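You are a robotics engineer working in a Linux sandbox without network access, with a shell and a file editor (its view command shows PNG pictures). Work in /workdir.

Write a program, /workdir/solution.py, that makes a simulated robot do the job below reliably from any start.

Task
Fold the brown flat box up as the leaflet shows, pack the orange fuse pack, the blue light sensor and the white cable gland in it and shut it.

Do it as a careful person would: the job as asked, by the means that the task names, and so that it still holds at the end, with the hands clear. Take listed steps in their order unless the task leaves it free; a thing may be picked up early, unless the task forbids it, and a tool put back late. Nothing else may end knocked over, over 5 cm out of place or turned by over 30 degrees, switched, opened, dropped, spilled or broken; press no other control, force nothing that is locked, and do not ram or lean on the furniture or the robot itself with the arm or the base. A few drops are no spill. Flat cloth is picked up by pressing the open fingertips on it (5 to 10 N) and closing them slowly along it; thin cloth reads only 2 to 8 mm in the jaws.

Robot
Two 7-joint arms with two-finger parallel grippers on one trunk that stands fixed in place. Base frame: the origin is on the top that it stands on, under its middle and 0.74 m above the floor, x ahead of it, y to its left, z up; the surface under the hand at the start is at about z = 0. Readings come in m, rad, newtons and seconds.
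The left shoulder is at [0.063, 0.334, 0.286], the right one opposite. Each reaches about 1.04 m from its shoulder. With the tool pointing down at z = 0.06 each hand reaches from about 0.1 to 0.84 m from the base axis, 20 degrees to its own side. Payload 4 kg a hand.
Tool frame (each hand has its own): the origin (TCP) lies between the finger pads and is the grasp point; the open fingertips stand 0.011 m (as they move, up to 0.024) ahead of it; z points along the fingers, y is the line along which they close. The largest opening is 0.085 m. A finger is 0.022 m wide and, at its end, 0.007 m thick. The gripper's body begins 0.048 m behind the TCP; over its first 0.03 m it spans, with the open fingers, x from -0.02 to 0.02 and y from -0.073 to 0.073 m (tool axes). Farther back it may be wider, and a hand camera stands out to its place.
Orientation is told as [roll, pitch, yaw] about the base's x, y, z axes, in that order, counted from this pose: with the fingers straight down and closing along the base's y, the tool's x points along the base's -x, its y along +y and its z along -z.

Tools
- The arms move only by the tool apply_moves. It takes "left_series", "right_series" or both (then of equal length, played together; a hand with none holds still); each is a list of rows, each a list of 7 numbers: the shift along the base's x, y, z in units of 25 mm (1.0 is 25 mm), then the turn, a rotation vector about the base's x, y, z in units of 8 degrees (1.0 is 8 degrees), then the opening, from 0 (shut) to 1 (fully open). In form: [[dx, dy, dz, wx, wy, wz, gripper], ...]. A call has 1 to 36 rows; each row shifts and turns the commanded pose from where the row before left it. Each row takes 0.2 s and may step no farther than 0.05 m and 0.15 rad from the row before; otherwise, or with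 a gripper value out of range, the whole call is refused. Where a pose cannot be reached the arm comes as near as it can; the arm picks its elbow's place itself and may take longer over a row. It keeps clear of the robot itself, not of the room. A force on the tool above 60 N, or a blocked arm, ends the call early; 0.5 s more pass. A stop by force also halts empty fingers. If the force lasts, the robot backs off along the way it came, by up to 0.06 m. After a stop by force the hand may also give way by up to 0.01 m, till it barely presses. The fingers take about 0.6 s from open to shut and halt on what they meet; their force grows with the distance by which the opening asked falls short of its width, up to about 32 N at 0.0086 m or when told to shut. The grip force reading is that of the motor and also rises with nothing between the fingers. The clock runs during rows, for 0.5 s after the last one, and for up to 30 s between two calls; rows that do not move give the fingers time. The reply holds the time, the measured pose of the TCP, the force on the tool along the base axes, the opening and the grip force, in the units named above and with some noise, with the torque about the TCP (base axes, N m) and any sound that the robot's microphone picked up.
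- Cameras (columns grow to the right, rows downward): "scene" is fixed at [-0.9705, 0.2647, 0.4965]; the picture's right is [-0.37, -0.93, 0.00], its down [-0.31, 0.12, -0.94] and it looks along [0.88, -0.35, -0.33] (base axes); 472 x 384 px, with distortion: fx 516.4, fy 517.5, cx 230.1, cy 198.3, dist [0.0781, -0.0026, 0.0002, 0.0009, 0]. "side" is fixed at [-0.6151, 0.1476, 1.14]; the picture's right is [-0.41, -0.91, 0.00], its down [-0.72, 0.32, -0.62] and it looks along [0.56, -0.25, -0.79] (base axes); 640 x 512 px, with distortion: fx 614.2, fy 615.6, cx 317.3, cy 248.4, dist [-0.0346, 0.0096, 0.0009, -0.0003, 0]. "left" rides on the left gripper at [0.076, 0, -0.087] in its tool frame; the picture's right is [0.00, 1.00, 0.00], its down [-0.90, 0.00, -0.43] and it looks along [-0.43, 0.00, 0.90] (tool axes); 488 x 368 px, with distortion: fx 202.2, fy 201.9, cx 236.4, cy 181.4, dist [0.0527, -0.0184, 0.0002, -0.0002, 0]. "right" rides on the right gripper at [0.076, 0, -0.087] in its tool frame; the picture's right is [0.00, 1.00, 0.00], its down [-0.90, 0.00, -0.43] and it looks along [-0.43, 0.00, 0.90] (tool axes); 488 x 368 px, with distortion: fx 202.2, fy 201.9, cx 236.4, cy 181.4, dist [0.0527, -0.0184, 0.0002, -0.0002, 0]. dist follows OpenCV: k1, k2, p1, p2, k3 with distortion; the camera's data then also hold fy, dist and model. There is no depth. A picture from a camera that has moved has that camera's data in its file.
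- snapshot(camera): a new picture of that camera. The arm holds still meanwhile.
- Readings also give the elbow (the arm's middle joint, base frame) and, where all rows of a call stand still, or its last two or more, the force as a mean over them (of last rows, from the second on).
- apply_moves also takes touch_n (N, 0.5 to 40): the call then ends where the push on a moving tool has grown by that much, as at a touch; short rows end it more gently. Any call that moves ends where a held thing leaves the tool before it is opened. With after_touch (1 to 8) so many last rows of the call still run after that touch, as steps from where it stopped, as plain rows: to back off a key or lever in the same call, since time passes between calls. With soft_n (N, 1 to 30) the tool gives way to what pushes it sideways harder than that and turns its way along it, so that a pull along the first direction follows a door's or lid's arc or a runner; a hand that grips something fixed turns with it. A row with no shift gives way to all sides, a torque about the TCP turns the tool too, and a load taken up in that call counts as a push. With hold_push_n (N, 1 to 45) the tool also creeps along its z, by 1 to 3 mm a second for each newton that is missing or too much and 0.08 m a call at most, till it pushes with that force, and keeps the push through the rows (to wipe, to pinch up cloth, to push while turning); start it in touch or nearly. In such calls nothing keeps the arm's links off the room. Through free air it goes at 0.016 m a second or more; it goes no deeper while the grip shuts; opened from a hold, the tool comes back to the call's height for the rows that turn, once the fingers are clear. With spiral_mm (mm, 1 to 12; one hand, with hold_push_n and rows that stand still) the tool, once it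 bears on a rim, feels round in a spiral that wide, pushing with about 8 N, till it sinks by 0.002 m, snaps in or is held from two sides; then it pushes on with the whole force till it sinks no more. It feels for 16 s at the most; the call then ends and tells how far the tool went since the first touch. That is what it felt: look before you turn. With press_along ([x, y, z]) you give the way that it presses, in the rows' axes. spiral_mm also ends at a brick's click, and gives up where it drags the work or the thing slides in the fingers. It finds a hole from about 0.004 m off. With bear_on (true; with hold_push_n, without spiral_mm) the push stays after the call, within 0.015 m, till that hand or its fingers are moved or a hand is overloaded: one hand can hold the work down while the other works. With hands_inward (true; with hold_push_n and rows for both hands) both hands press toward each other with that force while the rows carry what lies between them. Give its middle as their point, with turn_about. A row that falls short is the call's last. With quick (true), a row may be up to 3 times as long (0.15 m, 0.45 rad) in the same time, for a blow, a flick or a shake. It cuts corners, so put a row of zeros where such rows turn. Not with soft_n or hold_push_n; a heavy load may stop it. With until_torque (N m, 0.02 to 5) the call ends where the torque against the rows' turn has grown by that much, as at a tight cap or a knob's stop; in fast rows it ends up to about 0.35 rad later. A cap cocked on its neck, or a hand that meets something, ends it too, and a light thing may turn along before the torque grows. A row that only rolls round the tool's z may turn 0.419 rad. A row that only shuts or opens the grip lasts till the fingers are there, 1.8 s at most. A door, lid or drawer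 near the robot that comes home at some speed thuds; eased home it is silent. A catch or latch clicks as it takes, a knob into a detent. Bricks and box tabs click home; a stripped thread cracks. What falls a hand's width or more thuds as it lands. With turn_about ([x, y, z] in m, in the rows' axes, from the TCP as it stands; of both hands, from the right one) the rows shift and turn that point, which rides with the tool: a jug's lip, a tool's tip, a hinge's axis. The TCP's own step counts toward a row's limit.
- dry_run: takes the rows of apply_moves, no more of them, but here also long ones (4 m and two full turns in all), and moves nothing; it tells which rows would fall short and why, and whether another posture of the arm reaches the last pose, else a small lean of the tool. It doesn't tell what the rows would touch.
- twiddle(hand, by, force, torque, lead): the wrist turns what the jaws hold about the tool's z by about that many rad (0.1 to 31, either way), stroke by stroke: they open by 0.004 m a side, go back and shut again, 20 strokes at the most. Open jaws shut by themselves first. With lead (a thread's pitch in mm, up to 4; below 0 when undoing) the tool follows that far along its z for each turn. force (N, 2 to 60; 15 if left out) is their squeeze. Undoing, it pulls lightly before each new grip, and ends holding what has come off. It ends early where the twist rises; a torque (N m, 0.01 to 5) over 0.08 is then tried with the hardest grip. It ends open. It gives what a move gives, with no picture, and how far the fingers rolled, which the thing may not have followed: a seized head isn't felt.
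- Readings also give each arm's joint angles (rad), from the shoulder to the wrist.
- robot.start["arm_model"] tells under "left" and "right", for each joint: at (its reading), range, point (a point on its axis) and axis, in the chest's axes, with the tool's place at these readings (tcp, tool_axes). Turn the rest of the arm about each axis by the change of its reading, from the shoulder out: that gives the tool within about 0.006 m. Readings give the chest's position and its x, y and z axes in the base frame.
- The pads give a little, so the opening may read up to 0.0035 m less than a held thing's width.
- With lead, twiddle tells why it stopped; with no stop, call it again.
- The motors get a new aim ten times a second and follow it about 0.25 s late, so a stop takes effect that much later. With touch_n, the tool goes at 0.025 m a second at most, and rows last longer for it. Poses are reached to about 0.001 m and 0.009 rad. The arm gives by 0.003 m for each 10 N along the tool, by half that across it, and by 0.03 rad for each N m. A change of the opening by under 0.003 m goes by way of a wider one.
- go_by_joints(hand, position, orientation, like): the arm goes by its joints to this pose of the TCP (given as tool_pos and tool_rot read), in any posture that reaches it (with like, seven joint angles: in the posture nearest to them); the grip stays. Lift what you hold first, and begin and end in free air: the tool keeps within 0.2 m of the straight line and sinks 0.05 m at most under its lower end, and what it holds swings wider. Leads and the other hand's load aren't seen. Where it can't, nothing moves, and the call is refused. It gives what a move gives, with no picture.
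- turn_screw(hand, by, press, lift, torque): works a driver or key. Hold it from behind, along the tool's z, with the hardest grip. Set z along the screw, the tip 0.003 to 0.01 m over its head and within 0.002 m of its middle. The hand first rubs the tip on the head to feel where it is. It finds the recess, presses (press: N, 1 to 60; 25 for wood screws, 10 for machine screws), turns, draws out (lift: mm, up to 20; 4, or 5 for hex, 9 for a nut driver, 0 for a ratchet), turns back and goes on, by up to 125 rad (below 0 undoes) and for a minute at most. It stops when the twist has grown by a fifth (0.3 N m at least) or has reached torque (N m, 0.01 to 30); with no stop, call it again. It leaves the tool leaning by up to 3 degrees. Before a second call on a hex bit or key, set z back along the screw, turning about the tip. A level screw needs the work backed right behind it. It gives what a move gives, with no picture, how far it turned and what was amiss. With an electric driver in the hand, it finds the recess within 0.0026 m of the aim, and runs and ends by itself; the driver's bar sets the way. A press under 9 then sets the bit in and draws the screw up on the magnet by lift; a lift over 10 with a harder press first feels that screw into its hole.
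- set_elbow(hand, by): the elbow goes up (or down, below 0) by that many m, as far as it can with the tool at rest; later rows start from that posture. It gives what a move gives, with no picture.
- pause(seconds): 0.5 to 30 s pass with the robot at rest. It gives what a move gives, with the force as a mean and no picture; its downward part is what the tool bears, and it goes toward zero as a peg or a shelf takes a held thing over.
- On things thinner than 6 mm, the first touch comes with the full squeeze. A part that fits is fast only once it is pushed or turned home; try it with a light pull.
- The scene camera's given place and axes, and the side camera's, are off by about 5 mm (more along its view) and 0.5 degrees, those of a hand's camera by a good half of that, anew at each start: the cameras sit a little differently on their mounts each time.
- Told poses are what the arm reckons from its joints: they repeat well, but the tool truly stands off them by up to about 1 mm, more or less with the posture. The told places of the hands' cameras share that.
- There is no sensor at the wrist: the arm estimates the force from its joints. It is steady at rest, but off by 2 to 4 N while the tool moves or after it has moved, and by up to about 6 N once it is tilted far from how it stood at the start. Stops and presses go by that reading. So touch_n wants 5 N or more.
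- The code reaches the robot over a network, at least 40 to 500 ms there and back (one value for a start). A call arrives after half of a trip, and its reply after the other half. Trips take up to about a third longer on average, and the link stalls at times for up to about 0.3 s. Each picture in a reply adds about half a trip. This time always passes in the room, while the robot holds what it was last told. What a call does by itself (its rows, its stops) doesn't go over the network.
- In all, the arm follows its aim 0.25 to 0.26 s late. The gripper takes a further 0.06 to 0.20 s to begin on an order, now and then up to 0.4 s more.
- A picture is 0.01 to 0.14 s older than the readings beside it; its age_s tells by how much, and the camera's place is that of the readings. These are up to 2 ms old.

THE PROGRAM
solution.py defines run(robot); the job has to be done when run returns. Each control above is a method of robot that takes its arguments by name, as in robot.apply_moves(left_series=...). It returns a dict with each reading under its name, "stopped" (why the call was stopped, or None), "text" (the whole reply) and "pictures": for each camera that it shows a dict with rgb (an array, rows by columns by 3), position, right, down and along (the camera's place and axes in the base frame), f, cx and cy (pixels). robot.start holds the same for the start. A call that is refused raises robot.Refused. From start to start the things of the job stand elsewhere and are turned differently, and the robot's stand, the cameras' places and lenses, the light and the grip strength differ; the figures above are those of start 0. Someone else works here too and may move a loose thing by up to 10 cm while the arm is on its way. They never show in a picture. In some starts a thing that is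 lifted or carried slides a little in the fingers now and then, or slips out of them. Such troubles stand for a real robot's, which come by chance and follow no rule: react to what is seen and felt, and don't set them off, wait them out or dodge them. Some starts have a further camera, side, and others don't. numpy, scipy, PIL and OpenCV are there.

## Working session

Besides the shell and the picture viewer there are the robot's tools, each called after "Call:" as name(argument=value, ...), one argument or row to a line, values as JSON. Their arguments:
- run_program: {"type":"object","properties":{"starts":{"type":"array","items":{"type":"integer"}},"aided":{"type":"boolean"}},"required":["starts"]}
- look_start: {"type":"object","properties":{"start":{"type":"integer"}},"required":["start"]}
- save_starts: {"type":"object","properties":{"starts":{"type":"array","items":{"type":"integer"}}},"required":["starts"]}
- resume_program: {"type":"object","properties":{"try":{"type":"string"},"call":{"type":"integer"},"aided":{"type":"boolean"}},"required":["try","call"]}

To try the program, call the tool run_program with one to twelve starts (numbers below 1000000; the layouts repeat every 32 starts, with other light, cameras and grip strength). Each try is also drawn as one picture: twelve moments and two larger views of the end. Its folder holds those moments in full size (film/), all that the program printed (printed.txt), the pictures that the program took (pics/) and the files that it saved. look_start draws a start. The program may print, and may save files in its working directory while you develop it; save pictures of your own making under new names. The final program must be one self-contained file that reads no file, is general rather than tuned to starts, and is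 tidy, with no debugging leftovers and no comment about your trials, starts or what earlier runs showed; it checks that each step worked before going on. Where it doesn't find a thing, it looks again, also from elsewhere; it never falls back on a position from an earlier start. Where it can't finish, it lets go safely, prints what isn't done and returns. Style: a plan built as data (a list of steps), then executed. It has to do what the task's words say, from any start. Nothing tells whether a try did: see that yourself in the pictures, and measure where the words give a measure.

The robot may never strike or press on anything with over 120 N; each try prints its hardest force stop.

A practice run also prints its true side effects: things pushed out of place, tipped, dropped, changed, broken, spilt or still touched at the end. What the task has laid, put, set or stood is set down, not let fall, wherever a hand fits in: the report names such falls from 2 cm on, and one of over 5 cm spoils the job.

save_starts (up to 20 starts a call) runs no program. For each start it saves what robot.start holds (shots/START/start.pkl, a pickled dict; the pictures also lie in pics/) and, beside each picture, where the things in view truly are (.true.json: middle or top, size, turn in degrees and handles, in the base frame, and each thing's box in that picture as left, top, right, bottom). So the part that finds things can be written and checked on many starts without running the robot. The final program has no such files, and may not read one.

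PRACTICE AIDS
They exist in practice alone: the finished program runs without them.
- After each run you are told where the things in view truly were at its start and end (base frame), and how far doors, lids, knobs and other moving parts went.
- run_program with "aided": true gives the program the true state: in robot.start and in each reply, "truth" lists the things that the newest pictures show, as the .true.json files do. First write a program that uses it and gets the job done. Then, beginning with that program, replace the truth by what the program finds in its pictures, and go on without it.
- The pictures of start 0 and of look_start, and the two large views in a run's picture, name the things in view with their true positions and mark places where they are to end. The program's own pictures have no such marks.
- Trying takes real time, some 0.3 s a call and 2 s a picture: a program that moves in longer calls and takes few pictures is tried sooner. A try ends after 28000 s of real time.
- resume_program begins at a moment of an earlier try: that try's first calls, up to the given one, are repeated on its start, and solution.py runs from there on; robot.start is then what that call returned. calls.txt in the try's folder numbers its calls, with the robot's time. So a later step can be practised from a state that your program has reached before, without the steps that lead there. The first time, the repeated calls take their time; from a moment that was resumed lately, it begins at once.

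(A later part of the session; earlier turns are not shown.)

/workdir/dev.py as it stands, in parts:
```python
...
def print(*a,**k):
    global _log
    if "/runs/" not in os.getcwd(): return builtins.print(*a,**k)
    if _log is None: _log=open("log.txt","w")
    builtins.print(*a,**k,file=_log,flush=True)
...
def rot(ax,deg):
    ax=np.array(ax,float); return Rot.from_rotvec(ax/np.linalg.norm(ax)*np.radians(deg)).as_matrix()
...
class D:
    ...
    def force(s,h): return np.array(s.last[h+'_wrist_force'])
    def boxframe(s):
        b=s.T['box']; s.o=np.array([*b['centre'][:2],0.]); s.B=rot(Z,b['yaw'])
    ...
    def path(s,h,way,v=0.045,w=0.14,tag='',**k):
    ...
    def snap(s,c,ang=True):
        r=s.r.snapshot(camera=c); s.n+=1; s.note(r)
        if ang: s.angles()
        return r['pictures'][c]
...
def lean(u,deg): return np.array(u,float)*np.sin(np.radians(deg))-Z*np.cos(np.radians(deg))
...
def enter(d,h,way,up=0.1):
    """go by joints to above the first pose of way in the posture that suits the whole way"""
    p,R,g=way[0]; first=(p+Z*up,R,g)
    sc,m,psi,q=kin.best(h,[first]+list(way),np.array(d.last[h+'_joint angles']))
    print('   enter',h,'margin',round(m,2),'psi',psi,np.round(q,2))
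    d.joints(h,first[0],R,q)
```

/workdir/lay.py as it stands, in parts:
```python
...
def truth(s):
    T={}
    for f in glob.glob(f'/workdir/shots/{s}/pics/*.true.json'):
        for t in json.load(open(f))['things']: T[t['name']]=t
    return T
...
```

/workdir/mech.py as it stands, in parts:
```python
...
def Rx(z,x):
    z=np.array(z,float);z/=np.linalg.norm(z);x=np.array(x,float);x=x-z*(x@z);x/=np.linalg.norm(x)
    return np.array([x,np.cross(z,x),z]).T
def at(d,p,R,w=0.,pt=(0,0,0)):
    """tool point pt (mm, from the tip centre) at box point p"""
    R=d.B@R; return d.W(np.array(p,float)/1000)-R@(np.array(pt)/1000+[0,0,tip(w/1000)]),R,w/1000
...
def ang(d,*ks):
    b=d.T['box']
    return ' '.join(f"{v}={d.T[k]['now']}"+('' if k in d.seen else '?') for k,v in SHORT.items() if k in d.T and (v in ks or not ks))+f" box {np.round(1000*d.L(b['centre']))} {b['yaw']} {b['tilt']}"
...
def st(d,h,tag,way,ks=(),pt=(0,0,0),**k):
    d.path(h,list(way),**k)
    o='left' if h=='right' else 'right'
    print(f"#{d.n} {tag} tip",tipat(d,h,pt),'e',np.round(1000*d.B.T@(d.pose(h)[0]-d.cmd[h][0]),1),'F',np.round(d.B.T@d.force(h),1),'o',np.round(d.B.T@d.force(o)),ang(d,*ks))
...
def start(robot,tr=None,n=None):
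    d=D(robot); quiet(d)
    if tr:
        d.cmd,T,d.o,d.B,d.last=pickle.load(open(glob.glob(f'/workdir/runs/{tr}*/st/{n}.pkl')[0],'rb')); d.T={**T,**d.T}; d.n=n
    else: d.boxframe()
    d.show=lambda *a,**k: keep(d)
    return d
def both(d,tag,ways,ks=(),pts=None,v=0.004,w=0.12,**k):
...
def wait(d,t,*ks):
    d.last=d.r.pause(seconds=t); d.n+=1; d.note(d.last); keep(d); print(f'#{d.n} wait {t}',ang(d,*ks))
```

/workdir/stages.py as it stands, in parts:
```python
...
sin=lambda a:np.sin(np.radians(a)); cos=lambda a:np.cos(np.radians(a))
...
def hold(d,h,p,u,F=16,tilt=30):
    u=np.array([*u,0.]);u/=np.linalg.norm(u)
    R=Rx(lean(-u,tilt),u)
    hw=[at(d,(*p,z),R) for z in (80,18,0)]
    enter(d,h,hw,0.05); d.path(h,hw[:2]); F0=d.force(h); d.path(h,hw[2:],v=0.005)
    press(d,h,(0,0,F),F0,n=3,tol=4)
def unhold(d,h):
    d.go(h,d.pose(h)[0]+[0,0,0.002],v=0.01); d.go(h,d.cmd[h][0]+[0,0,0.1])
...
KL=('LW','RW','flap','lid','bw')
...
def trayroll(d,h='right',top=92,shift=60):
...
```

View /workdir/pics/s.png

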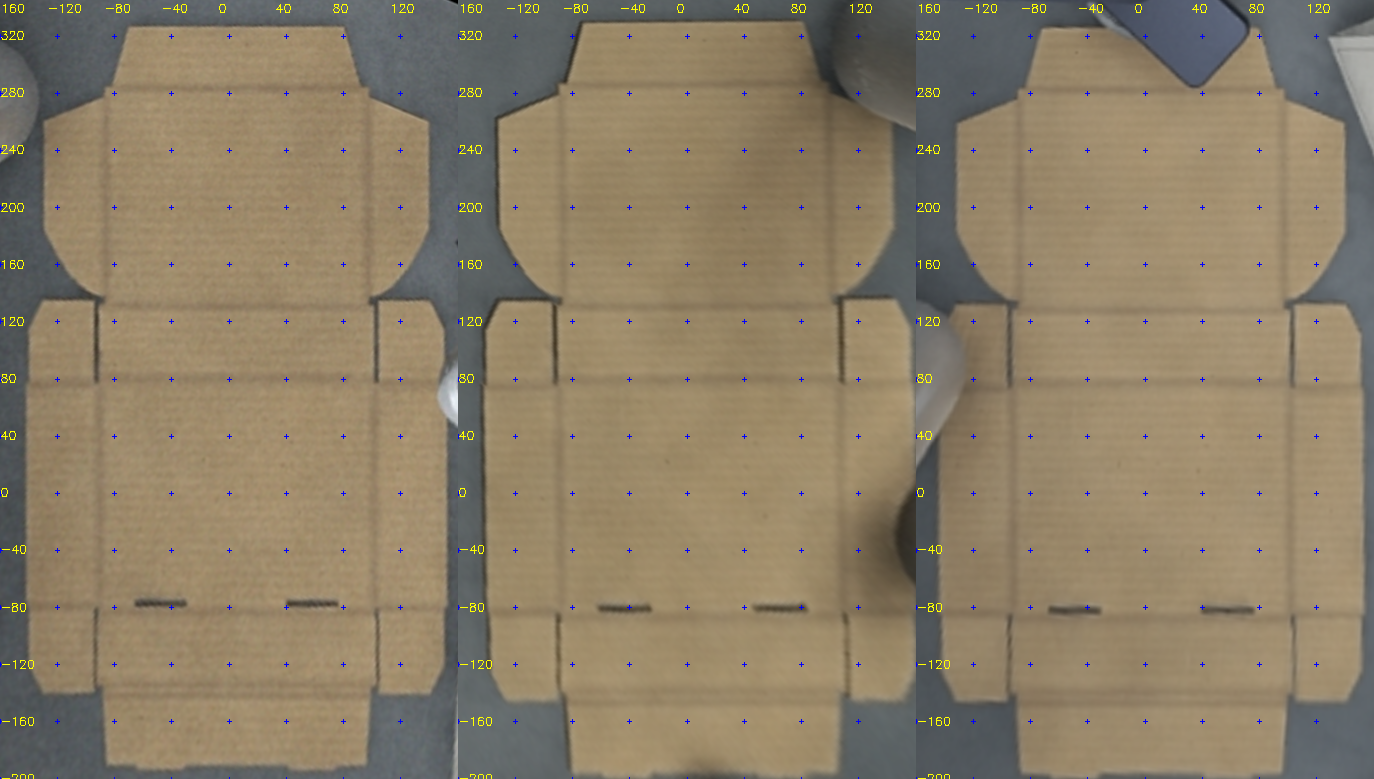

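```bash
cd /workdir; cat > t2.py <<'E'
from vis import *; from lay import truth
for s in range(32):
    T=truth(s); b=T['brown flat box']; o=np.array([*b['centre'][:2],0]); B=rot(Z,b['yaw'])
    f=lambda k,i: (round(1000*(B.T@(np.array(T['brown flat box '+k]['pivot'])-o))[i]) if 'brown flat box '+k in T else None)
    print(s,b['size'],[f(k,1) for k in('front wall','wall top','inner wall','back wall','lid','lid flap')],[f(k,0) for k in('left side','right side','left lid wing','right lid wing')],[T[k]['size'] for k in('orange fuse pack','blue light sensor','white cable gland') if k in T])
E
python3 t2.py
```

```text
0 [0.193, 0.163, 0.003] [-81, -132, -139, None, None, None] [None, None, None, None] [[0.062, 0.038, 0.017], [0.062, 0.037, 0.018], [0.038, 0.02, 0.023]]
1 [0.193, 0.163, 0.003] [-82, -133, -140, 81, None, None] [-96, 97, None, 93] [[0.062, 0.038, 0.017], [0.062, 0.037, 0.018], [0.038, 0.02, 0.023]]
2 [0.193, 0.163, 0.003] [-82, -133, -140, 82, 133, None] [None, 96, None, 94] [[0.062, 0.038, 0.017], [0.062, 0.037, 0.018], [0.038, 0.02, 0.023]]
3 [0.193, 0.163, 0.003] [-82, -133, -139, 82, None, None] [-97, 97, None, 91] [[0.062, 0.038, 0.017], [0.062, 0.037, 0.018], [0.038, 0.02, 0.023]]
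4 [0.193, 0.163, 0.003] [-82, -133, -140, 82, None, None] [-97, 96, None, None] [[0.062, 0.038, 0.017], [0.062, 0.037, 0.018], [0.038, 0.02, 0.023]]
5 [0.193, 0.163, 0.003] [None, None, None, None, None, None] [None, 97, None, None] [[0.062, 0.038, 0.017], [0.062, 0.037, 0.018], [0.038, 0.02, 0.023]]
6 [0.193, 0.163, 0.003] [-81, -133, -139, 82, None, None] [-97, 97, None, 92] [[0.062, 0.038, 0.017], [0.062, 0.037, 0.018], [0.038, 0.02, 0.023]]
7 [0.193, 0.163, 0.003] [-82, -132, -139, None, None, None] [-97, 96, None, None] [[0.062, 0.038, 0.017], [0.062, 0.037, 0.018], [0.038, 0.02, 0.023]]
8 [0.193, 0.163, 0.003] [-82, -133, -139, 81, None, None] [-96, None, -90, None] [[0.062, 0.038, 0.017], [0.062, 0.037, 0.018]]
9 [0.193, 0.163, 0.003] [-81, -132, -139, None, None, None] [None, 96, None, 93] [[0.062, 0.038, 0.017], [0.062, 0.037, 0.018], [0.038, 0.02, 0.023]]
10 [0.193, 0.163, 0.003] [-81, -133, -139, 82, None, None] [-97, 97, None, None] [[0.062, 0.038, 0.017], [0.062, 0.037, 0.018], [0.038, 0.02, 0.023]]
11 [0.193, 0.163, 0.003] [-82, -133, -140, None, 132, None] [-96, 97, None, 94] [[0.062, 0.038, 0.017], [0.062, 0.037, 0.018], [0.038, 0.02, 0.023]]
12 [0.193, 0.163, 0.003] [-81, -133, -140, None, None, None] [-97, 96, None, 92] [[0.062, 0.038, 0.017], [0.062, 0.037, 0.018], [0.038, 0.02, 0.023]]
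13 [0.193, 0.163, 0.003] [-81, -132, -139, None, None, None] [None, 96, None, None] [[0.062, 0.038, 0.017], [0.062, 0.037, 0.018], [0.038, 0.02, 0.023]]
14 [0.193, 0.163, 0.003] [-81, -133, -139, 82, None, None] [-97, 96, None, 92] [[0.062, 0.038, 0.017], [0.062, 0.037, 0.018], [0.038, 0.02, 0.023]]
15 [0.193, 0.163, 0.003] [-82, -133, -140, 81, None, None] [-97, 96, None, 91] [[0.062, 0.038, 0.017], [0.062, 0.037, 0.018], [0.038, 0.02, 0.023]]
16 [0.193, 0.163, 0.003] [-82, -133, -140, 82, None, None] [-96, 97, None, None] [[0.062, 0.038, 0.017], [0.062, 0.037, 0.018], [0.038, 0.02, 0.023]]
17 [0.193, 0.163, 0.003] [-81, -132, -139, 82, None, None] [-96, 97, None, 94] [[0.062, 0.038, 0.017], [0.062, 0.037, 0.018], [0.038, 0.02, 0.023]]
18 [0.193, 0.163, 0.003] [-82, -133, -139, 82, None, None] [-97, 96, None, None] [[0.062, 0.038, 0.017], [0.062, 0.037, 0.018], [0.038, 0.02, 0.023]]
19 [0.193, 0.163, 0.003] [-81, -132, -139, None, None, None] [-97, 96, None, 92] [[0.062, 0.038, 0.017], [0.062, 0.037, 0.018], [0.038, 0.02, 0.023]]
20 [0.193, 0.163, 0.003] [-82, -133, -140, 81, None, 286] [None, 97, None, 90] [[0.062, 0.038, 0.017], [0.062, 0.037, 0.018], [0.038, 0.02, 0.023]]
21 [0.193, 0.163, 0.003] [-82, -132, -139, 81, None, None] [-96, None, -93, None] [[0.062, 0.038, 0.017], [0.062, 0.037, 0.018], [0.038, 0.02, 0.023]]
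22 [0.193, 0.163, 0.003] [-81, -132, -139, 82, 133, None] [-97, 96, -90, None] [[0.062, 0.038, 0.017], [0.062, 0.037, 0.018], [0.038, 0.02, 0.023]]
23 [0.193, 0.163, 0.003] [-82, -132, -139, 82, None, None] [-96, 97, None, 94] [[0.062, 0.038, 0.017], [0.062, 0.037, 0.018], [0.038, 0.02, 0.023]]
24 [0.193, 0.163, 0.003] [-81, -133, -139, 82, None, None] [-96, 97, None, 91] [[0.062, 0.038, 0.017], [0.062, 0.037, 0.018], [0.038, 0.02, 0.023]]
25 [0.193, 0.163, 0.003] [-82, -133, -140, None, 132, 285] [-96, 96, None, 91] [[0.062, 0.038, 0.017], [0.062, 0.037, 0.018], [0.038, 0.02, 0.023]]
26 [0.193, 0.163, 0.003] [-81, -133, -139, None, None, None] [None, 96, None, 92] [[0.062, 0.038, 0.017], [0.062, 0.037, 0.018], [0.038, 0.02, 0.023]]
27 [0.193, 0.163, 0.003] [-82, -133, -139, None, None, None] [-97, 97, None, 92] [[0.062, 0.038, 0.017], [0.062, 0.037, 0.018], [0.038, 0.02, 0.023]]
28 [0.193, 0.163, 0.003] [-82, -133, -139, None, None, None] [-97, 96, None, None] [[0.062, 0.038, 0.017], [0.062, 0.037, 0.018], [0.038, 0.02, 0.023]]
29 [0.193, 0.163, 0.003] [-81, -132, -138, 82, None, None] [-97, 97, None, 94] [[0.062, 0.038, 0.017], [0.062, 0.037, 0.018], [0.038, 0.02, 0.023]]
30 [0.193, 0.163, 0.003] [-82, -132, -140, 82, None, None] [-96, 97, None, None] [[0.062, 0.038, 0.017], [0.062, 0.037, 0.018], [0.038, 0.02, 0.023]]
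31 [0.193, 0.163, 0.003] [-82, -133, -140, 82, 133, 285] [-97, None, -94, None] [[0.062, 0.038, 0.017], [0.062, 0.037, 0.018], [0.038, 0.02, 0.023]]
```

```bash
cd /workdir; cat >> stages.py <<'E'
def wings3(d,y=215,hold=4):
    R={'left':Rx(lean(-Y,20),-X),'right':Rx(lean(Y,25),-X)}
    pts={'left':(11,0,0),'right':(-11,0,0)}; sg={'left':1,'right':-1}
    low={'left':7*sin(20),'right':7*sin(25)}; L=43.8; ks=KL
    P=lambda h,r,z: at(d,(sg[h]*(92.2+r),y,z+low[h]),R[h],0,pts[h])
    S=lambda tag,*rz,v=0.004: both(d,tag,{h:[P(h,*a) for a in rz] for h in R},ks,pts,v=v)
    S('again',(L+9,1),(L-6,1),v=0.008)
    B=lambda th: (L*cos(th)-6,1+L*(sin(th)-sin(15))-max(0,th-45)/45*8)
    C=lambda th,r=30: (r*cos(th)-3,r*sin(th)+1)
    for h in ('left','right'):
        T=lambda tag,*rz,v=0.005: both(d,tag,{g:[P(g,*a) if g==h else tuple(d.cmd[g]) for a in rz] for g in R},ks,pts,v=v)
        T('top',B(25),B(35),B(45),B(60),B(75),B(90),C(115),C(140),(-35,9),v=0.007); wait(d,hold,*ks)
        T('rel',C(140),C(115),C(90),(14,28),v=0.01)
        if h=='left': T('stop',(14,2),(-3,2),v=0.01)
    S('rel',(25,30),(25,90),v=0.02); d.snap('side',0); d.boxframe()
def flap2(d):
    L=43.8; ks=KL; h='left'
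    R=Rx(-Z,Y); pt=(-11,0,0)
    P=lambda r,z: at(d,(0,285.2+r,z),R,0,pt)
    enter(d,h,[P(L+7,8),P(-30,20)],0.12)
    hold(d,'right',(0,195),(0,-1),F=30,tilt=30)
    S=lambda tag,*rz,v=0.004: st(d,h,tag,[P(*a) for a in rz],ks,pt,v=v)
    S('down',(L+7,60),(L+7,6),v=0.04); d.snap('left',0); d.boxframe()
    F0=d.force(h); dp=10
    S('low',(L+7,-2),(L-dp,-2),v=0.005)
    for i in range(3):
        F=(d.B.T@(d.force(h)-F0))[1]
        if F>15: break
        dp=min(30,dp*18/max(F,8)); S('sq',(L-dp,-2))
    A=lambda th: (L*cos(th)-dp*cos(max(0,th-10)),L*sin(th)-2-11*sin(max(0,th-10)))
    S('lift',*[A(t) for t in range(5,25,5)],v=0.003)
    S('lift',*[A(t) for t in range(25,45,5)],v=0.003)
    wait(d,2,*ks)
    S('rel',(L-8,27),(L+9,30),v=0.01)
    S('again',(L+9,1),(L-8,1),v=0.008)
    B=lambda th: (L*cos(th)-8,1+L*(sin(th)-sin(15))-max(0,th-45)/45*8)
    C=lambda th,r=30: (r*cos(th)-3,r*sin(th)+1)
    S('45',B(25),B(35),B(45)); S('90',B(60),B(75),B(90)); S('140',C(115),C(140)); S('top',(-36,12),(-38,6)); wait(d,5,*ks)
    S('rel',C(140),C(115),C(90),(14,28),v=0.01); unhold(d,'right'); d.snap('side',0); d.boxframe()
    d.path('right',[at(d,(0,-78,100),Rx(lean(Y,15),-Y)),at(d,(0,-78,100),Rx(-Z,-X),25)])
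def close5(d,h='left'):
    ks=KL+('LB','RB')
    G=lambda z,w: at(d,(0,-78,z),Rx(-Z,-X),w)
    d.go('right',d.cmd['right'][0]+d.B@[0,0.09,0]); d.snap('side',0); d.boxframe()
    P=lambda y,z,t=0,x=0: at(d,(x,y,z),rot(Y,28)@Rx(lean(-Y,t),X),0)
    S=lambda tag,*yz,v=0.012: st(d,h,tag,[P(*a) for a in yz],ks,v=v)
    C=lambda a,r: (81.6+r*cos(a),r*sin(a))
    enter(d,h,[P(290,100,25),P(200,110,25),P(20,120,25)],0.1)
    S('down',(290,100,25),(255,105,25),v=0.04)
    Q=lambda y,z: at(d,(0,y,z),Rx(lean(Y,25),-Y),85,(-11,0,0))
    d.path('right',[G(15,25)]); st(d,'right','stop',[G(75,25),Q(-110,80),Q(-100,38),Q(-84,38)],ks)
    S('90',(*C(40,192),25),(*C(48,190),25),(*C(60,185),25),(*C(75,180),25),(*C(90,175),25)); S('108',(*C(100,172),25),(*C(108,168),25))
    F0=d.force(h)
    for a,r in ((116,163),(120,160),(124,157),(132,151),(140,144),(146,139),(152,134),(157,130)): 
        S(str(a),(*C(a,r),25))
        if np.linalg.norm(d.force(h)-F0)>15: break
    d.snap('side',0); d.snap('right',0); wait(d,3,*ks)
    S('up',(*C(a-2,r+2),25));S('up',(*C(a-12,r+10),25),(*C(110,180),25)); wait(d,3,*ks); d.snap('right',0); print(ang(d))
E
cat > solution.py <<'E'
import sys; sys.path.insert(0,'/workdir')
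from stages import *
def run(robot):
    d=start(robot,'035',157); wings3(d); flap2(d); trayroll(d); close5(d)
E
```

```text
(no output)
```

Call:
resume_program(
  try="035_start14",
  call=157,
  aided=true,
)

```text
start 14: the program ran to its end; ended at 438 s after 72 calls; force stops 0; side effects: kit box front is still touched; kit box lid is still touched; picture: runs/043_start14/film.png
truly, at the start (base frame, m): brown flat box middle [0.325, -0.393, 0.002], turned 43.0 degrees; orange fuse pack middle [0.55, -0.58, 0.009], turned 122.0 degrees; brown flat box inside top [0.323, -0.392, 0.003], turned 43.0 degrees; blue light sensor middle [0.468, -0.624, 0.009], turned -83.0 degrees; white cable gland middle [0.588, -0.413, 0.01], turned -51.0 degrees; leaflet middle [0.51, -0.116, 0.133], turned -39.0 degrees; brown flat box front wall middle [0.397, -0.472, 0.002], turned to -0.0 degrees (shut 90.0, open 0.0); brown flat box wall top middle [0.417, -0.493, 0.002], turned to -0.0 degrees (shut 90.0, open 0.0); brown flat box inner wall middle [0.436, -0.514, 0.002], turned to -0.0 degrees (shut 90.0, open 0.0); brown flat box right front ear middle [0.487, -0.39, 0.002], turned to -0.0 degrees (shut 90.0, open 0.0); brown flat box right side middle [0.414, -0.31, 0.002], turned to 0.0 degrees (shut 90.0, open 0.0); brown flat box left front ear middle [0.308, -0.555, 0.002], turned to -0.0 degrees (shut 90.0, open 0.0); brown flat box right back ear middle [0.342, -0.232, 0.002], turned to 0.0 degrees (shut 90.0, open 0.0); brown flat box right lid wing middle [0.262, -0.161, 0.002], turned to 0.0 degrees (shut 90.0, open 0.0); brown flat box left side middle [0.235, -0.476, 0.002], turned to 0.0 degrees (shut 90.0, open 0.0); brown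 flat box back wall middle [0.252, -0.315, 0.002], turned to -0.0 degrees (shut 90.0, open 0.0)
truly, at the end (base frame, m): brown flat box middle [0.365, -0.404, 0.002], turned 47.0 degrees; orange fuse pack middle [0.55, -0.58, 0.009], turned 122.0 degrees; brown flat box inside top [0.364, -0.403, 0.003], turned 47.0 degrees; blue light sensor middle [0.472, -0.627, 0.009], turned -87.0 degrees; white cable gland middle [0.603, -0.429, 0.01], turned -57.0 degrees; brown flat box wall top middle [0.422, -0.458, 0.052], turned to 91.5 degrees (shut 90.0, open 0.0); brown flat box front wall middle [0.425, -0.46, 0.027], turned to 89.4 degrees (shut 90.0, open 0.0); brown flat box lid flap middle [0.369, -0.407, 0.157], turned to 100.8 degrees (shut 90.0, open 0.0); brown flat box lid middle [0.325, -0.367, 0.111], turned to 57.0 degrees (shut 90.0, open 0.0); brown flat box right lid wing middle [0.4, -0.313, 0.102], turned to 96.8 degrees (shut 90.0, open 0.0); brown flat box left lid wing middle [0.277, -0.444, 0.102], turned to 96.4 degrees (shut 90.0, open 0.0); brown flat box right side middle [0.431, -0.334, 0.027], turned to 89.5 degrees (shut 90.0, open 0.0); brown flat box left side middle [0.299, -0.475, 0.027], turned to 89.5 degrees (shut 90.0, open 0.0); brown flat box back wall middle [0.299, -0.342, 0.026], turned to 69.1 degrees (shut 90.0, open 0.0); brown flat box right back ear middle [0.354, -0.3, 0.027], turned to 88.2 degrees (shut 90.0, open 0.0); brown flat box left back ear middle [0.261, -0.4, 0.027], turned to 88.2 degrees (shut 90.0, open 0.0)
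truly, parts that move: brown flat box front wall turns from 90 (shut) to 0 (open) degrees: -0 at the start, -0 to 90.5 on the way, 89.4 at the end; brown flat box wall top turns from 90 (shut) to 0 (open) degrees: -0 at the start, -0 to 92.7 on the way, 91.5 at the end; brown flat box inner wall turns from 90 (shut) to 0 (open) degrees: -0 at the start, -0 to 88.8 on the way, 88.8 at the end; brown flat box right front ear turns from 90 (shut) to 0 (open) degrees: -0 at the start, -0 to -0 on the way, -0 at the end; brown flat box right side turns from 90 (shut) to 0 (open) degrees: 0 at the start, 0 to 89.5 on the way, 89.5 at the end; brown flat box left front ear turns from 90 (shut) to 0 (open) degrees: -0 at the start, -0 to -0 on the way, -0 at the end; brown flat box right back ear turns from 90 (shut) to 0 (open) degrees: 0 at the start, 0 to 90 on the way, 88.2 at the end; brown flat box right lid wing turns from 90 (shut) to 0 (open) degrees: 0 at the start, 0 to 166.9 on the way, 96.8 at the end
```

```bash
cd /workdir; ./lastlog | grep -v '^    '| cut -c1-210; ./sheet 3 1.0 '2[3-9]*'
```

```text
runs/043_start14
#158 again l [135.2 214.1   3.9] e[ 5. -1.  1.] F[7. 0. 2.] r [-131.6  215.9    3.9] e[-2.  1. -0.] F[-6. -1.  2.] bw=-0.0 lid=0.0 flap=0.1 LW=16.4 RW=18.7 box [ 4. -0.  2.] 46.0 0
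#159 top l [ 58.5 214.3  13. ] e[ 1. -1.  2.] F[ 4. -1.  4.] r [-131.2  215.8    4. ] e[-1.  1.  0.] F[-4. -2.  2.] bw=-0.0 lid=0.0 flap=0.1 LW=16.7 RW=165.6 box [6. 1. 2.] 46.0 0
#160 wait 4 bw=-0.0 lid=0.0 flap=0.1 LW=16.8 RW=166.9 box [6. 1. 2.] 46.0 0
#161 rel l [105.9 215.4  30.5] e[-0.  0.  0.] F[1. 0. 1.] r [-130.1  215.     3.9] e[-0. -0. -0.] F[-0. -1.  1.] bw=0.0 lid=-0.0 flap=0.1 LW=16.8 RW=97.0 box [8. 1. 2.] 46.0 0
#162 stop l [ 95.4 214.8   4.2] e[ 6. -0. -0.] F[7. 2. 3.] r [-131.5  214.8    3.9] e[-1. -0. -0.] F[-4. -1.  2.] bw=-0.0 lid=-0.0 flap=0.1 LW=17.0 RW=97.0 box [6. 1. 2.] 46.0 0
#163 top l [ 93.9 214.7   4.2] e[ 4. -0. -0.] F[6. 1. 2.] r [-58.5 215.5  12.5] e[-1.  0.  1.] F[-2. -1.  3.] bw=-0.0 lid=0.0 flap=0.1 LW=165.1 RW=97.1 box [6. 1. 2.] 46.0 0
#164 wait 4 bw=-0.0 lid=0.0 flap=0.1 LW=165.8 RW=97.1 box [ 6. -0.  2.] 47.0 0
#165 rel l [ 89.5 215.2   4.4] e[0. 0. 0.] F[ 2. -0.  0.] r [-106.7  215.7   30.9] e[-1.  1. -0.] F[-0. -1.  1.] bw=-0.0 lid=0.0 flap=0.1 LW=96.6 RW=97.0 box [ 4. -0.  2.] 47.0 0
#166 rel l [117.8 215.3  92.4] e[1. 0. 0.] F[ 1. -0.  0.] r [-117.9  215.    93.3] e[-1.  0.  0.] F[-2. -3.  1.] bw=-0.0 lid=0.0 flap=0.1 LW=96.6 RW=97.0 box [ 4. -0.  2.] 47.0 0
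   enter left margin 0.46 psi 0.0 [ 1.37  0.75 -0.    1.26  0.    1.14  2.52]
   enter right margin 0.4 psi 0.0 [-0.32  0.43 -0.    2.05 -0.23  1.15 -0.28]
#173 down tip [ -0.2 335.9   6.6] e [-0.3 -0.1  0.6] F [0.2 1.7 0.7] o [-1. -1. 36.] bw=-0.1 lid=0.1 flap=0.1 LW=96.6 RW=97.0 box [0. 0. 2.] 47.0 0
#175 low tip [ -1.5 327.3  -0.5] e [-1.5  8.   1.7] F [ 2.3 15.4  9.3] o [-1. -0. 34.] bw=-0.1 lid=0.1 flap=0.0 LW=96.6 RW=97.0 box [0. 0. 2.] 47.0 0
#176 sq tip [ -1.4 327.2  -0.5] e [-1.4 10.9  1.7] F [ 3.3 20.5 11.2] o [-1. -0. 34.] bw=-0.1 lid=0.1 flap=0.0 LW=96.5 RW=97.0 box [0. 0. 2.] 47.0 0
#177 lift tip [ -1.3 325.3   5.7] e [-1.4 11.2 -5.1] F [ 0.3 17.1  0.7] o [-0. -2. 35.] bw=-0.1 lid=0.1 flap=8.5 LW=96.5 RW=97.0 box [-0. -1.  2.] 47.0 0
#178 lift tip [ -1.2 320.6  16.3] e [-1.3 12.5 -4. ] F [ 2.  19.8  3.3] o [-2. -6. 35.] bw=-0.1 lid=0.1 flap=23.3 LW=96.5 RW=97.0 box [ 1. -4.  2.] 47.0 0
#179 wait 2 bw=-0.1 lid=0.1 flap=24.5 LW=96.5 RW=97.0 box [ 1. -4.  2.] 47.0 0
#180 rel tip [ -0.2 337.4  30.6] e [-0.2 -0.5  0.6] F [0.3 0.1 0.2] o [-3. -5. 36.] bw=-0.1 lid=0.1 flap=8.0 LW=96.5 RW=97.0 box [ 1. -4.  2.] 47.0 0
#181 again tip [ -0.7 323.8   0.8] e [-0.8  2.7 -0.1] F [-0.3  4.   2.2] o [-2. -5. 35.] bw=-0.1 lid=0.1 flap=7.0 LW=96.5 RW=97.0 box [ 1. -4.  2.] 47.0 0
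#182 45 tip [ -0.7 317.5  19.2] e [-0.9  8.9 -1.3] F [ 3.1 17.1  5.7] o [-3. -5. 35.] bw=-0.1 lid=0.1 flap=33.0 LW=96.5 RW=97.0 box [ 1. -4.  2.] 47.0 0
#183 90 tip [ -1.2 279.7  26.6] e [-1.2  2.4  1.2] F [-0.2  5.7  3.8] o [-2. -6. 35.] bw=-0.1 lid=0.1 flap=96.2 LW=96.5 RW=97.0 box [ 1. -4.  2.] 47.0 0
#184 140 tip [ -1.2 260.8  20.4] e [-1.2  1.4  0.2] F [-0.8  5.8  2.7] o [-2. -6. 35.] bw=-0.1 lid=0.1 flap=138.9 LW=96.5 RW=97.0 box [ 1. -4.  2.] 47.0 0
#185 top tip [ -0.6 246.8   7.2] e [-0.6 -0.4  1.2] F [0.  2.5 4. ] o [-2. -6. 35.] bw=-0.1 lid=0.1 flap=172.0 LW=96.5 RW=97.0 box [ 1. -4.  2.] 47.0 0
#186 wait 5 bw=-0.1 lid=0.1 flap=172.0 LW=96.5 RW=96.9 box [ 1. -4.  2.] 47.0 0
#187 rel tip [ -0.4 298.9  28.3] e [-0.4 -0.2  0.3] F [0.2 0.3 1.1] o [-2. -7. 36.] bw=-0.1 lid=0.1 flap=101.2 LW=96.5 RW=96.9 box [ 1. -4.  2.] 47.0 0
#198 roll15 tip [  22.9 -120.4   53.8] e [0.3 1.2 1.2] F [-0.5 -1.5  2.3] o [-0.  2.  1.] LB=81.7 RB=83.8 bw=9.8 lid=3.6 flap=101.1 LW=96.5 RW=96.9 box [ 23. -47.  24.] 47.0 13
#199 roll30 tip [  45.9 -153.9   91.7] e [0.8 1.2 2. ] F [-0.4 -2.1  5.1] o [1. 2. 1.] LB=81.9 RB=83.8 bw=21.9 lid=5.7 flap=101.1 LW=96.5 RW=96.9 box [ 46. -90.  44.] 47.0 28
#200 roll50 tip [  60.7 -150.4  132. ] e [0.6 1.1 2.4] F [-1.2 -2.1  5.2] o [1. 1. 0.] LB=86.2 RB=86.3 bw=46.1 lid=2.4 flap=101.0 LW=96.5 RW=96.9 box [  61. -108.   65.] 47.0 48
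#201 roll70 tip [  60.5 -101.   156.8] e [0.4 0.5 3.2] F [-2.2 -1.4  4.4] o [1. 1. 0.] LB=88.0 RB=88.1 bw=67.6 lid=1.2 flap=100.9 LW=96.5 RW=96.9 box [ 61. -84.  79.] 47.0 69
#202 roll92 tip [ 60.9 -40.  162. ] e [0.8 0.6 3.4] F [-1.7 -2.4  6.1] o [1. 0. 0.] LB=90.0 RB=90.0 bw=90.5 lid=0.8 flap=100.9 LW=96.5 RW=96.9 box [ 62. -55.  84.] 47.0 91
#203 wait 5 LB=90.0 RB=90.0 bw=90.5 lid=0.8 flap=100.9 LW=96.4 RW=96.9 box [ 61. -54.  84.] 47.0 91
#205 back tip [  0.8 -76.8  16.1] e [0.7 1.3 1.4] F [-0.4 -2.5  1.7] o [1. 1. 1.] LB=85.2 RB=85.3 bw=37.1 lid=-0.4 flap=100.9? LW=96.4 RW=96.8 box [1. 2. 2.] 47.0 0
LS=89.4 RS=89.5 LF=89.6? RF=89.6? LB=85.2 RB=85.3 fw=89.5 wt=91.7 iw=88.8? bw=37.1 lid=-0.4 flap=100.9 LW=96.4 RW=96.8 box [1. 2. 2.] 47.0 0
   enter left margin 0.37 psi 0.0 [ 1.32  0.3  -0.    2.05 -0.69  0.21 -1.61]
#210 down tip [ -0.1 254.8 104.4] e [-0.1 -0.3 -0.6] F [0.4 0.8 0.4] o [-1. -1.  1.] LB=85.2 RB=85.2 bw=37.1 lid=-0.4 flap=100.9 LW=96.4 RW=96.8 box [0. 0. 2.] 47.0 0
#212 stop tip [  0.9 -92.1  34.3] e [0.9 1.8 1.1] F [-0.1 -1.7  0.6] o [1. 1. 0.] LB=85.2 RB=85.2 bw=37.0 lid=-0.5 flap=100.9 LW=96.4 RW=96.8 box [0. 1. 2.] 47.0 0
#213 90 tip [  0.5  82.4 174.1] e [ 0.4  0.8 -0.8] F [-0.2  1.6  0.4] o [-1. -2.  1.] LB=89.5 RB=89.5 bw=88.2 lid=5.8 flap=100.9 LW=96.4 RW=96.8 box [0. 1. 2.] 47.0 0
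#214 108 tip [  0.5  30.4 159.4] e [ 0.4  0.7 -0.3] F [0.6 2.1 1. ] o [ 0. -2.  1.] LB=90.0 RB=90.0 bw=90.5 lid=27.8 flap=100.9 LW=96.4 RW=96.8 box [0. 1. 2.] 47.0 0
#215 116 tip [  0.6  10.9 147. ] e [0.5 0.7 0.5] F [0.  2.8 1.1] o [ 1. -3.  1.] LB=90.0 RB=90.0 bw=90.5 lid=39.1 flap=100.9 LW=96.4 RW=96.8 box [0. 1. 2.] 47.0 0
#216 120 tip [  0.5   2.3 138.7] e [0.5 0.7 0.1] F [0.2 2.4 1.9] o [ 1. -2.  1.] LB=90.0 RB=90.0 bw=90.5 lid=45.0 flap=100.9 LW=96.4 RW=96.8 box [0. 1. 2.] 47.0 0
#217 124 tip [  0.2  -6.  130.3] e [0.1 0.2 0.1] F [0.  2.9 1. ] o [-0. -2.  1.] LB=90.0 RB=90.0 bw=90.5 lid=50.7 flap=100.9 LW=96.4 RW=96.8 box [0. 1. 2.] 47.0 1
#218 132 tip [  0.1 -18.9 111.8] e [-0.   0.5 -0.4] F [0.7 2.  0.2] o [ 0. -1.  3.] LB=90.0 RB=90.0 bw=90.5 lid=61.9 flap=100.9 LW=96.4 RW=96.8 box [0. 1. 2.] 47.0 0
#219 140 tip [ -0.3 -28.   93. ] e [-0.3  0.7  0.4] F [0.3 1.  0.6] o [-0. -1.  2.] LB=90.0 RB=90.0 bw=90.5 lid=72.3 flap=100.9 LW=96.4 RW=96.8 box [-1.  1.  2.] 47.0 0
#220 146 tip [  0.3 -33.4  78.3] e [0.3 0.3 0.6] F [0.9 0.5 1.6] o [ 0. -1.  1.] LB=90.0 RB=90.0 bw=90.5 lid=80.3 flap=100.9 LW=96.4 RW=96.8 box [-1.  1.  2.] 47.0 0
#221 152 tip [  0.1 -36.3  63.2] e [0.  0.4 0.3] F [0.3 0.7 1.3] o [ 0. -1.  2.] LB=90.0 RB=90.0 bw=90.5 lid=88.0 flap=100.9 LW=96.4 RW=96.8 box [0. 1. 2.] 47.0 0
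#222 157 tip [  0.1 -38.3  53.9] e [ 0.  -0.1  3.1] F [1.6 3.9 4.7] o [-0. -1.  2.] LB=90.0 RB=90.0 bw=90.5 lid=92.3 flap=100.9 LW=96.4 RW=96.8 box [-1.  1.  2.] 47.0 0
#225 wait 3 LB=90.0 RB=90.0 bw=90.5 lid=92.3 flap=101.0 LW=96.4 RW=96.8 box [-1.  1.  2.] 47.0 0
#226 up tip [  0.6 -38.   55. ] e [ 0.5  0.  -0.8] F [1.2 1.1 0.1] o [-0. -0.  2.] LB=89.8 RB=89.8 bw=90.2 lid=92.4 flap=100.8 LW=96.4 RW=96.8 box [0. 1. 2.] 47.0 0
#227 up tip [ -0.2  20.2 170.1] e [-0.3  0.2  1. ] F [ 0.4  0.6 -0.9] o [-0. -1.  1.] LB=88.2 RB=88.2 bw=69.1 lid=56.9 flap=100.8 LW=96.4 RW=96.8 box [0. 1. 2.] 47.0 0
#228 wait 3 LB=88.2 RB=88.2 bw=69.1 lid=57.0 flap=100.8 LW=96.4 RW=96.8 box [0. 1. 2.] 47.0 0
LS=89.5 RS=89.5 LF=89.6? RF=89.6? LB=88.2 RB=88.2 fw=89.4 wt=91.5 iw=88.8? bw=69.1 lid=57.0 flap=100.8 LW=96.4 RW=96.8 box [0. 1. 2.] 47.0 0
/workdir/runs/043_start14 8
```

View /workdir/pics/s.png

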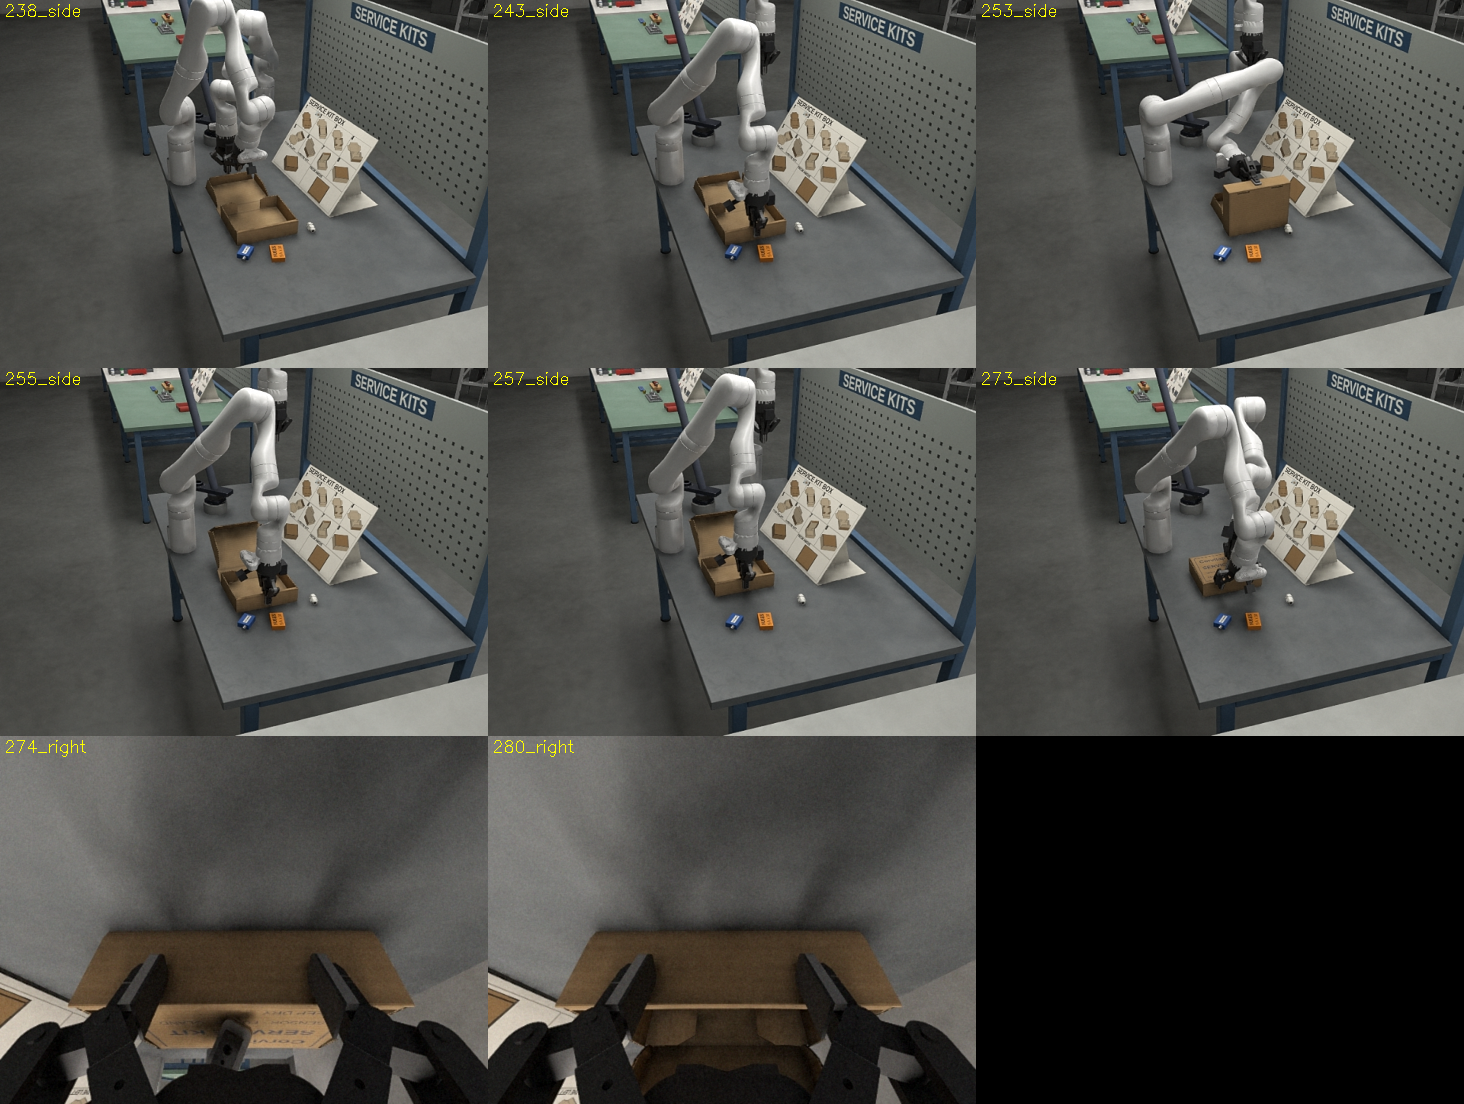

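```bash
cd /workdir; cat >> stages.py <<'E'
def longhold(d,h='left'):
    ks=KL
    P=lambda y,z,t=25,x=0: at(d,(x,y,z),rot(Y,28)@Rx(lean(-Y,t),X),0)
    S=lambda tag,*yz,v=0.012: st(d,h,tag,[P(*a) for a in yz],ks,v=v)
    S('press',(-38,38),v=0.004)
    for i in range(3): wait(d,30,*ks)
    S('up',(-38,58));S('up',(-30,90),(20,170),(150,230)); wait(d,3,*ks); wait(d,20,*ks)
E
cat > solution.py <<'E'
import sys; sys.path.insert(0,'/workdir')
from stages import *
def run(robot):
    d=start(robot,'043',225); longhold(d)
E
```

```text
(no output)
```

Call:
resume_program(
  try="043_start14",
  call=225,
  aided=true,
)

```text
start 14: the program ran to its end; ended at 554 s after 8 calls; force stops 0; side effects: none; picture: runs/044_start14/film.png
truly, at the start (base frame, m): brown flat box middle [0.325, -0.393, 0.002], turned 43.0 degrees; orange fuse pack middle [0.55, -0.58, 0.009], turned 122.0 degrees; brown flat box inside top [0.323, -0.392, 0.003], turned 43.0 degrees; blue light sensor middle [0.468, -0.624, 0.009], turned -83.0 degrees; white cable gland middle [0.588, -0.413, 0.01], turned -51.0 degrees; leaflet middle [0.51, -0.116, 0.133], turned -39.0 degrees; brown flat box front wall middle [0.397, -0.472, 0.002], turned to -0.0 degrees (shut 90.0, open 0.0); brown flat box wall top middle [0.417, -0.493, 0.002], turned to -0.0 degrees (shut 90.0, open 0.0); brown flat box inner wall middle [0.436, -0.514, 0.002], turned to -0.0 degrees (shut 90.0, open 0.0); brown flat box right front ear middle [0.487, -0.39, 0.002], turned to -0.0 degrees (shut 90.0, open 0.0); brown flat box right side middle [0.414, -0.31, 0.002], turned to 0.0 degrees (shut 90.0, open 0.0); brown flat box left front ear middle [0.308, -0.555, 0.002], turned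 to -0.0 degrees (shut 90.0, open 0.0); brown flat box right back ear middle [0.342, -0.232, 0.002], turned to 0.0 degrees (shut 90.0, open 0.0); brown flat box right lid wing middle [0.262, -0.161, 0.002], turned to 0.0 degrees (shut 90.0, open 0.0); brown flat box left side middle [0.235, -0.476, 0.002], turned to 0.0 degrees (shut 90.0, open 0.0); brown flat box back wall middle [0.252, -0.315, 0.002], turned to -0.0 degrees (shut 90.0, open 0.0)
truly, at the end (base frame, m): brown flat box middle [0.364, -0.403, 0.002], turned 47.0 degrees; orange fuse pack middle [0.55, -0.58, 0.009], turned 122.0 degrees; brown flat box inside top [0.363, -0.401, 0.003], turned 47.0 degrees; blue light sensor middle [0.472, -0.627, 0.009], turned -87.0 degrees; white cable gland middle [0.603, -0.429, 0.01], turned -57.0 degrees; brown flat box wall top middle [0.421, -0.456, 0.052], turned to 91.6 degrees (shut 90.0, open 0.0); brown flat box front wall middle [0.424, -0.459, 0.027], turned to 89.4 degrees (shut 90.0, open 0.0); brown flat box lid flap middle [0.334, -0.374, 0.175], turned to 100.9 degrees (shut 90.0, open 0.0); brown flat box right side middle [0.43, -0.332, 0.027], turned to 89.6 degrees (shut 90.0, open 0.0); brown flat box left side middle [0.298, -0.473, 0.027], turned to 89.6 degrees (shut 90.0, open 0.0); brown flat box lid middle [0.301, -0.344, 0.114], turned to 57.2 degrees (shut 90.0, open 0.0); brown flat box right lid wing middle [0.377, -0.292, 0.111], turned to 96.8 degrees (shut 90.0, open 0.0); brown flat box right back ear middle [0.353, -0.298, 0.027], turned to 87.0 degrees (shut 90.0, open 0.0); brown flat box left back ear middle [0.259, -0.398, 0.027], turned to 87.0 degrees (shut 90.0, open 0.0); brown flat box left lid wing middle [0.254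, -0.422, 0.111], turned to 96.4 degrees (shut 90.0, open 0.0); brown flat box back wall middle [0.293, -0.336, 0.022], turned to 52.8 degrees (shut 90.0, open 0.0)
truly, parts that move: brown flat box front wall turns from 90 (shut) to 0 (open) degrees: -0 at the start, -0 to 90.5 on the way, 89.4 at the end; brown flat box wall top turns from 90 (shut) to 0 (open) degrees: -0 at the start, -0 to 92.7 on the way, 91.6 at the end; brown flat box inner wall turns from 90 (shut) to 0 (open) degrees: -0 at the start, -0 to -0 on the way, -0 at the end; brown flat box right front ear turns from 90 (shut) to 0 (open) degrees: -0 at the start, -0 to -0 on the way, -0 at the end; brown flat box right side turns from 90 (shut) to 0 (open) degrees: 0 at the start, 0 to 89.6 on the way, 89.6 at the end; brown flat box left front ear turns from 90 (shut) to 0 (open) degrees: -0 at the start, -0 to -0 on the way, -0 at the end; brown flat box right back ear turns from 90 (shut) to 0 (open) degrees: 0 at the start, 0 to 90.1 on the way, 87 at the end; brown flat box right lid wing turns from 90 (shut) to 0 (open) degrees: 0 at the start, 0 to 166.9 on the way, 96.8 at the end
```

```bash
cd /workdir; ./lastlog | grep -v '^    '| cut -c1-210
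```

```text
runs/044_start14
#226 press tip [ -0.4 -39.5  53.1] e [-0.4 -1.2 15. ] F [ 3.5  8.2 15.9] o [-2. -3.  1.] bw=90.6 lid=92.3 flap=101.2 LW=96.4 RW=96.8 box [-1.  1.  2.] 47.0 0
#227 wait 30 bw=90.5 lid=92.5 flap=104.1 LW=96.4 RW=96.8 box [-1.  0.  2.] 47.0 0
#228 wait 30 bw=90.5 lid=92.5 flap=104.1 LW=96.4 RW=96.8 box [-1. -1.  2.] 47.0 0
#229 wait 30 bw=90.5 lid=92.5 flap=104.1 LW=96.5 RW=96.8 box [-1. -1.  2.] 47.0 0
#230 up tip [  0.3 -37.8  57.8] e [ 0.2  0.2 -0.2] F [1.3 0.9 0.2] o [-1. -1.  1.] bw=89.4 lid=91.8 flap=101.2 LW=96.5 RW=96.8 box [0. 3. 2.] 47.0 0
#231 up tip [  0.5 150.7 230.5] e [0.4 0.7 0.5] F [-0.7  0.  -0.2] o [-0. -1.  1.] bw=52.8 lid=57.2 flap=100.9 LW=96.4 RW=96.8 box [0. 3. 2.] 47.0 0
#232 wait 3 bw=52.8 lid=57.2 flap=100.9 LW=96.4 RW=96.8 box [0. 3. 2.] 47.0 0
#233 wait 20 bw=52.8 lid=57.2 flap=100.9 LW=96.4 RW=96.8 box [0. 3. 2.] 47.0 0
```

```bash
cd /workdir; cat >> stages.py <<'E'
def flap3(d,top=115):
    L=43.8; ks=KL; h='left'
    R=Rx(-Z,Y); pt=(-11,0,0)
    P=lambda r,z: at(d,(0,285.2+r,z),R,0,pt)
    S=lambda tag,*rz,v=0.004: st(d,h,tag,[P(*a) for a in rz],ks,pt,v=v)
    B=lambda th: (L*cos(th)-8,1+L*(sin(th)-sin(15))-max(0,th-45)/45*8)
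    C=lambda th,r=30: (r*cos(th)-3,r*sin(th)+1)
    S('top',B(25),B(35),B(45),B(60),B(75),B(90),C(top)); wait(d,4,*ks)
    S('rel',C(90),(14,28),(30,28),v=0.01); unhold(d,'right'); d.snap('side',0); d.boxframe()
    d.path('right',[at(d,(0,-78,100),Rx(lean(Y,15),-Y)),at(d,(0,-78,100),Rx(-Z,-X),25)])
def close6(d,h='left'):
    ks=KL
    G=lambda z,w: at(d,(0,-78,z),Rx(-Z,-X),w)
    d.go('right',d.cmd['right'][0]+d.B@[0,0.09,0]); d.snap('side',0); d.boxframe()
    P=lambda y,z,t=25,x=0: at(d,(x,y,z),rot(Y,28)@Rx(lean(-Y,t),X),0)
    S=lambda tag,*yz,v=0.012: st(d,h,tag,[P(*a) for a in yz],ks,v=v)
    C=lambda a,r: (81.6+r*cos(a),r*sin(a))
    enter(d,h,[P(290,100,25),P(200,110,25),P(20,120,25)],0.1)
    S('down',(290,100,25),(255,105,25),v=0.04)
    Q=lambda y,z: at(d,(0,y,z),Rx(lean(Y,30),-Y),85,(-11,0,0))
    d.path('right',[G(15,25)]); st(d,'right','stop',[G(75,25),Q(-110,80),Q(-100,38),Q(-84,38)],ks)
    S('45',C(40,192),C(48,190),C(60,185),C(75,180),C(90,175),C(100,172),C(108,168),C(116,163),C(120,160))
    S('62',C(124,157),C(132,151)); tuck(d)
def tuck(d,h='left'):
    ks=KL
    P=lambda y,z,t=25,x=0: at(d,(x,y,z),rot(Y,28)@Rx(lean(-Y,t),X),0)
    S=lambda tag,*yz,v=0.008: st(d,h,tag,[P(*a) for a in yz],ks,v=v)
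    Q=lambda y,z: at(d,(0,y,z),Rx(lean(Y,30),-Y),85,(-11,0,0))
    T=lambda tag,*yz,v=0.008: st(d,'right',tag,[Q(*a) for a in yz],ks,(-11,0,0),v=v)
    T('guide',(-95,45),(-95,67),(-62,67)); d.snap('right',0)
    S('68',(-24,101)); S('73',(-28,91)); S('78',(-31,81)); d.snap('right',0)
    T('out',(-100,70)); S('84',(-35,70)); S('92',(-38,50)); wait(d,3,*ks)
    S('up',(-38,60)); S('up',(-30,100)); T('away',(-140,110)); wait(d,3,*ks); d.snap('right',0); d.snap('side',0); wait(d,20,*ks); print(ang(d))
E
cat > solution.py <<'E'
import sys; sys.path.insert(0,'/workdir')
from stages import *
def run(robot):
    d=start(robot,'043',181); flap3(d); trayroll(d); close6(d)
E
```

```text
(no output)
```

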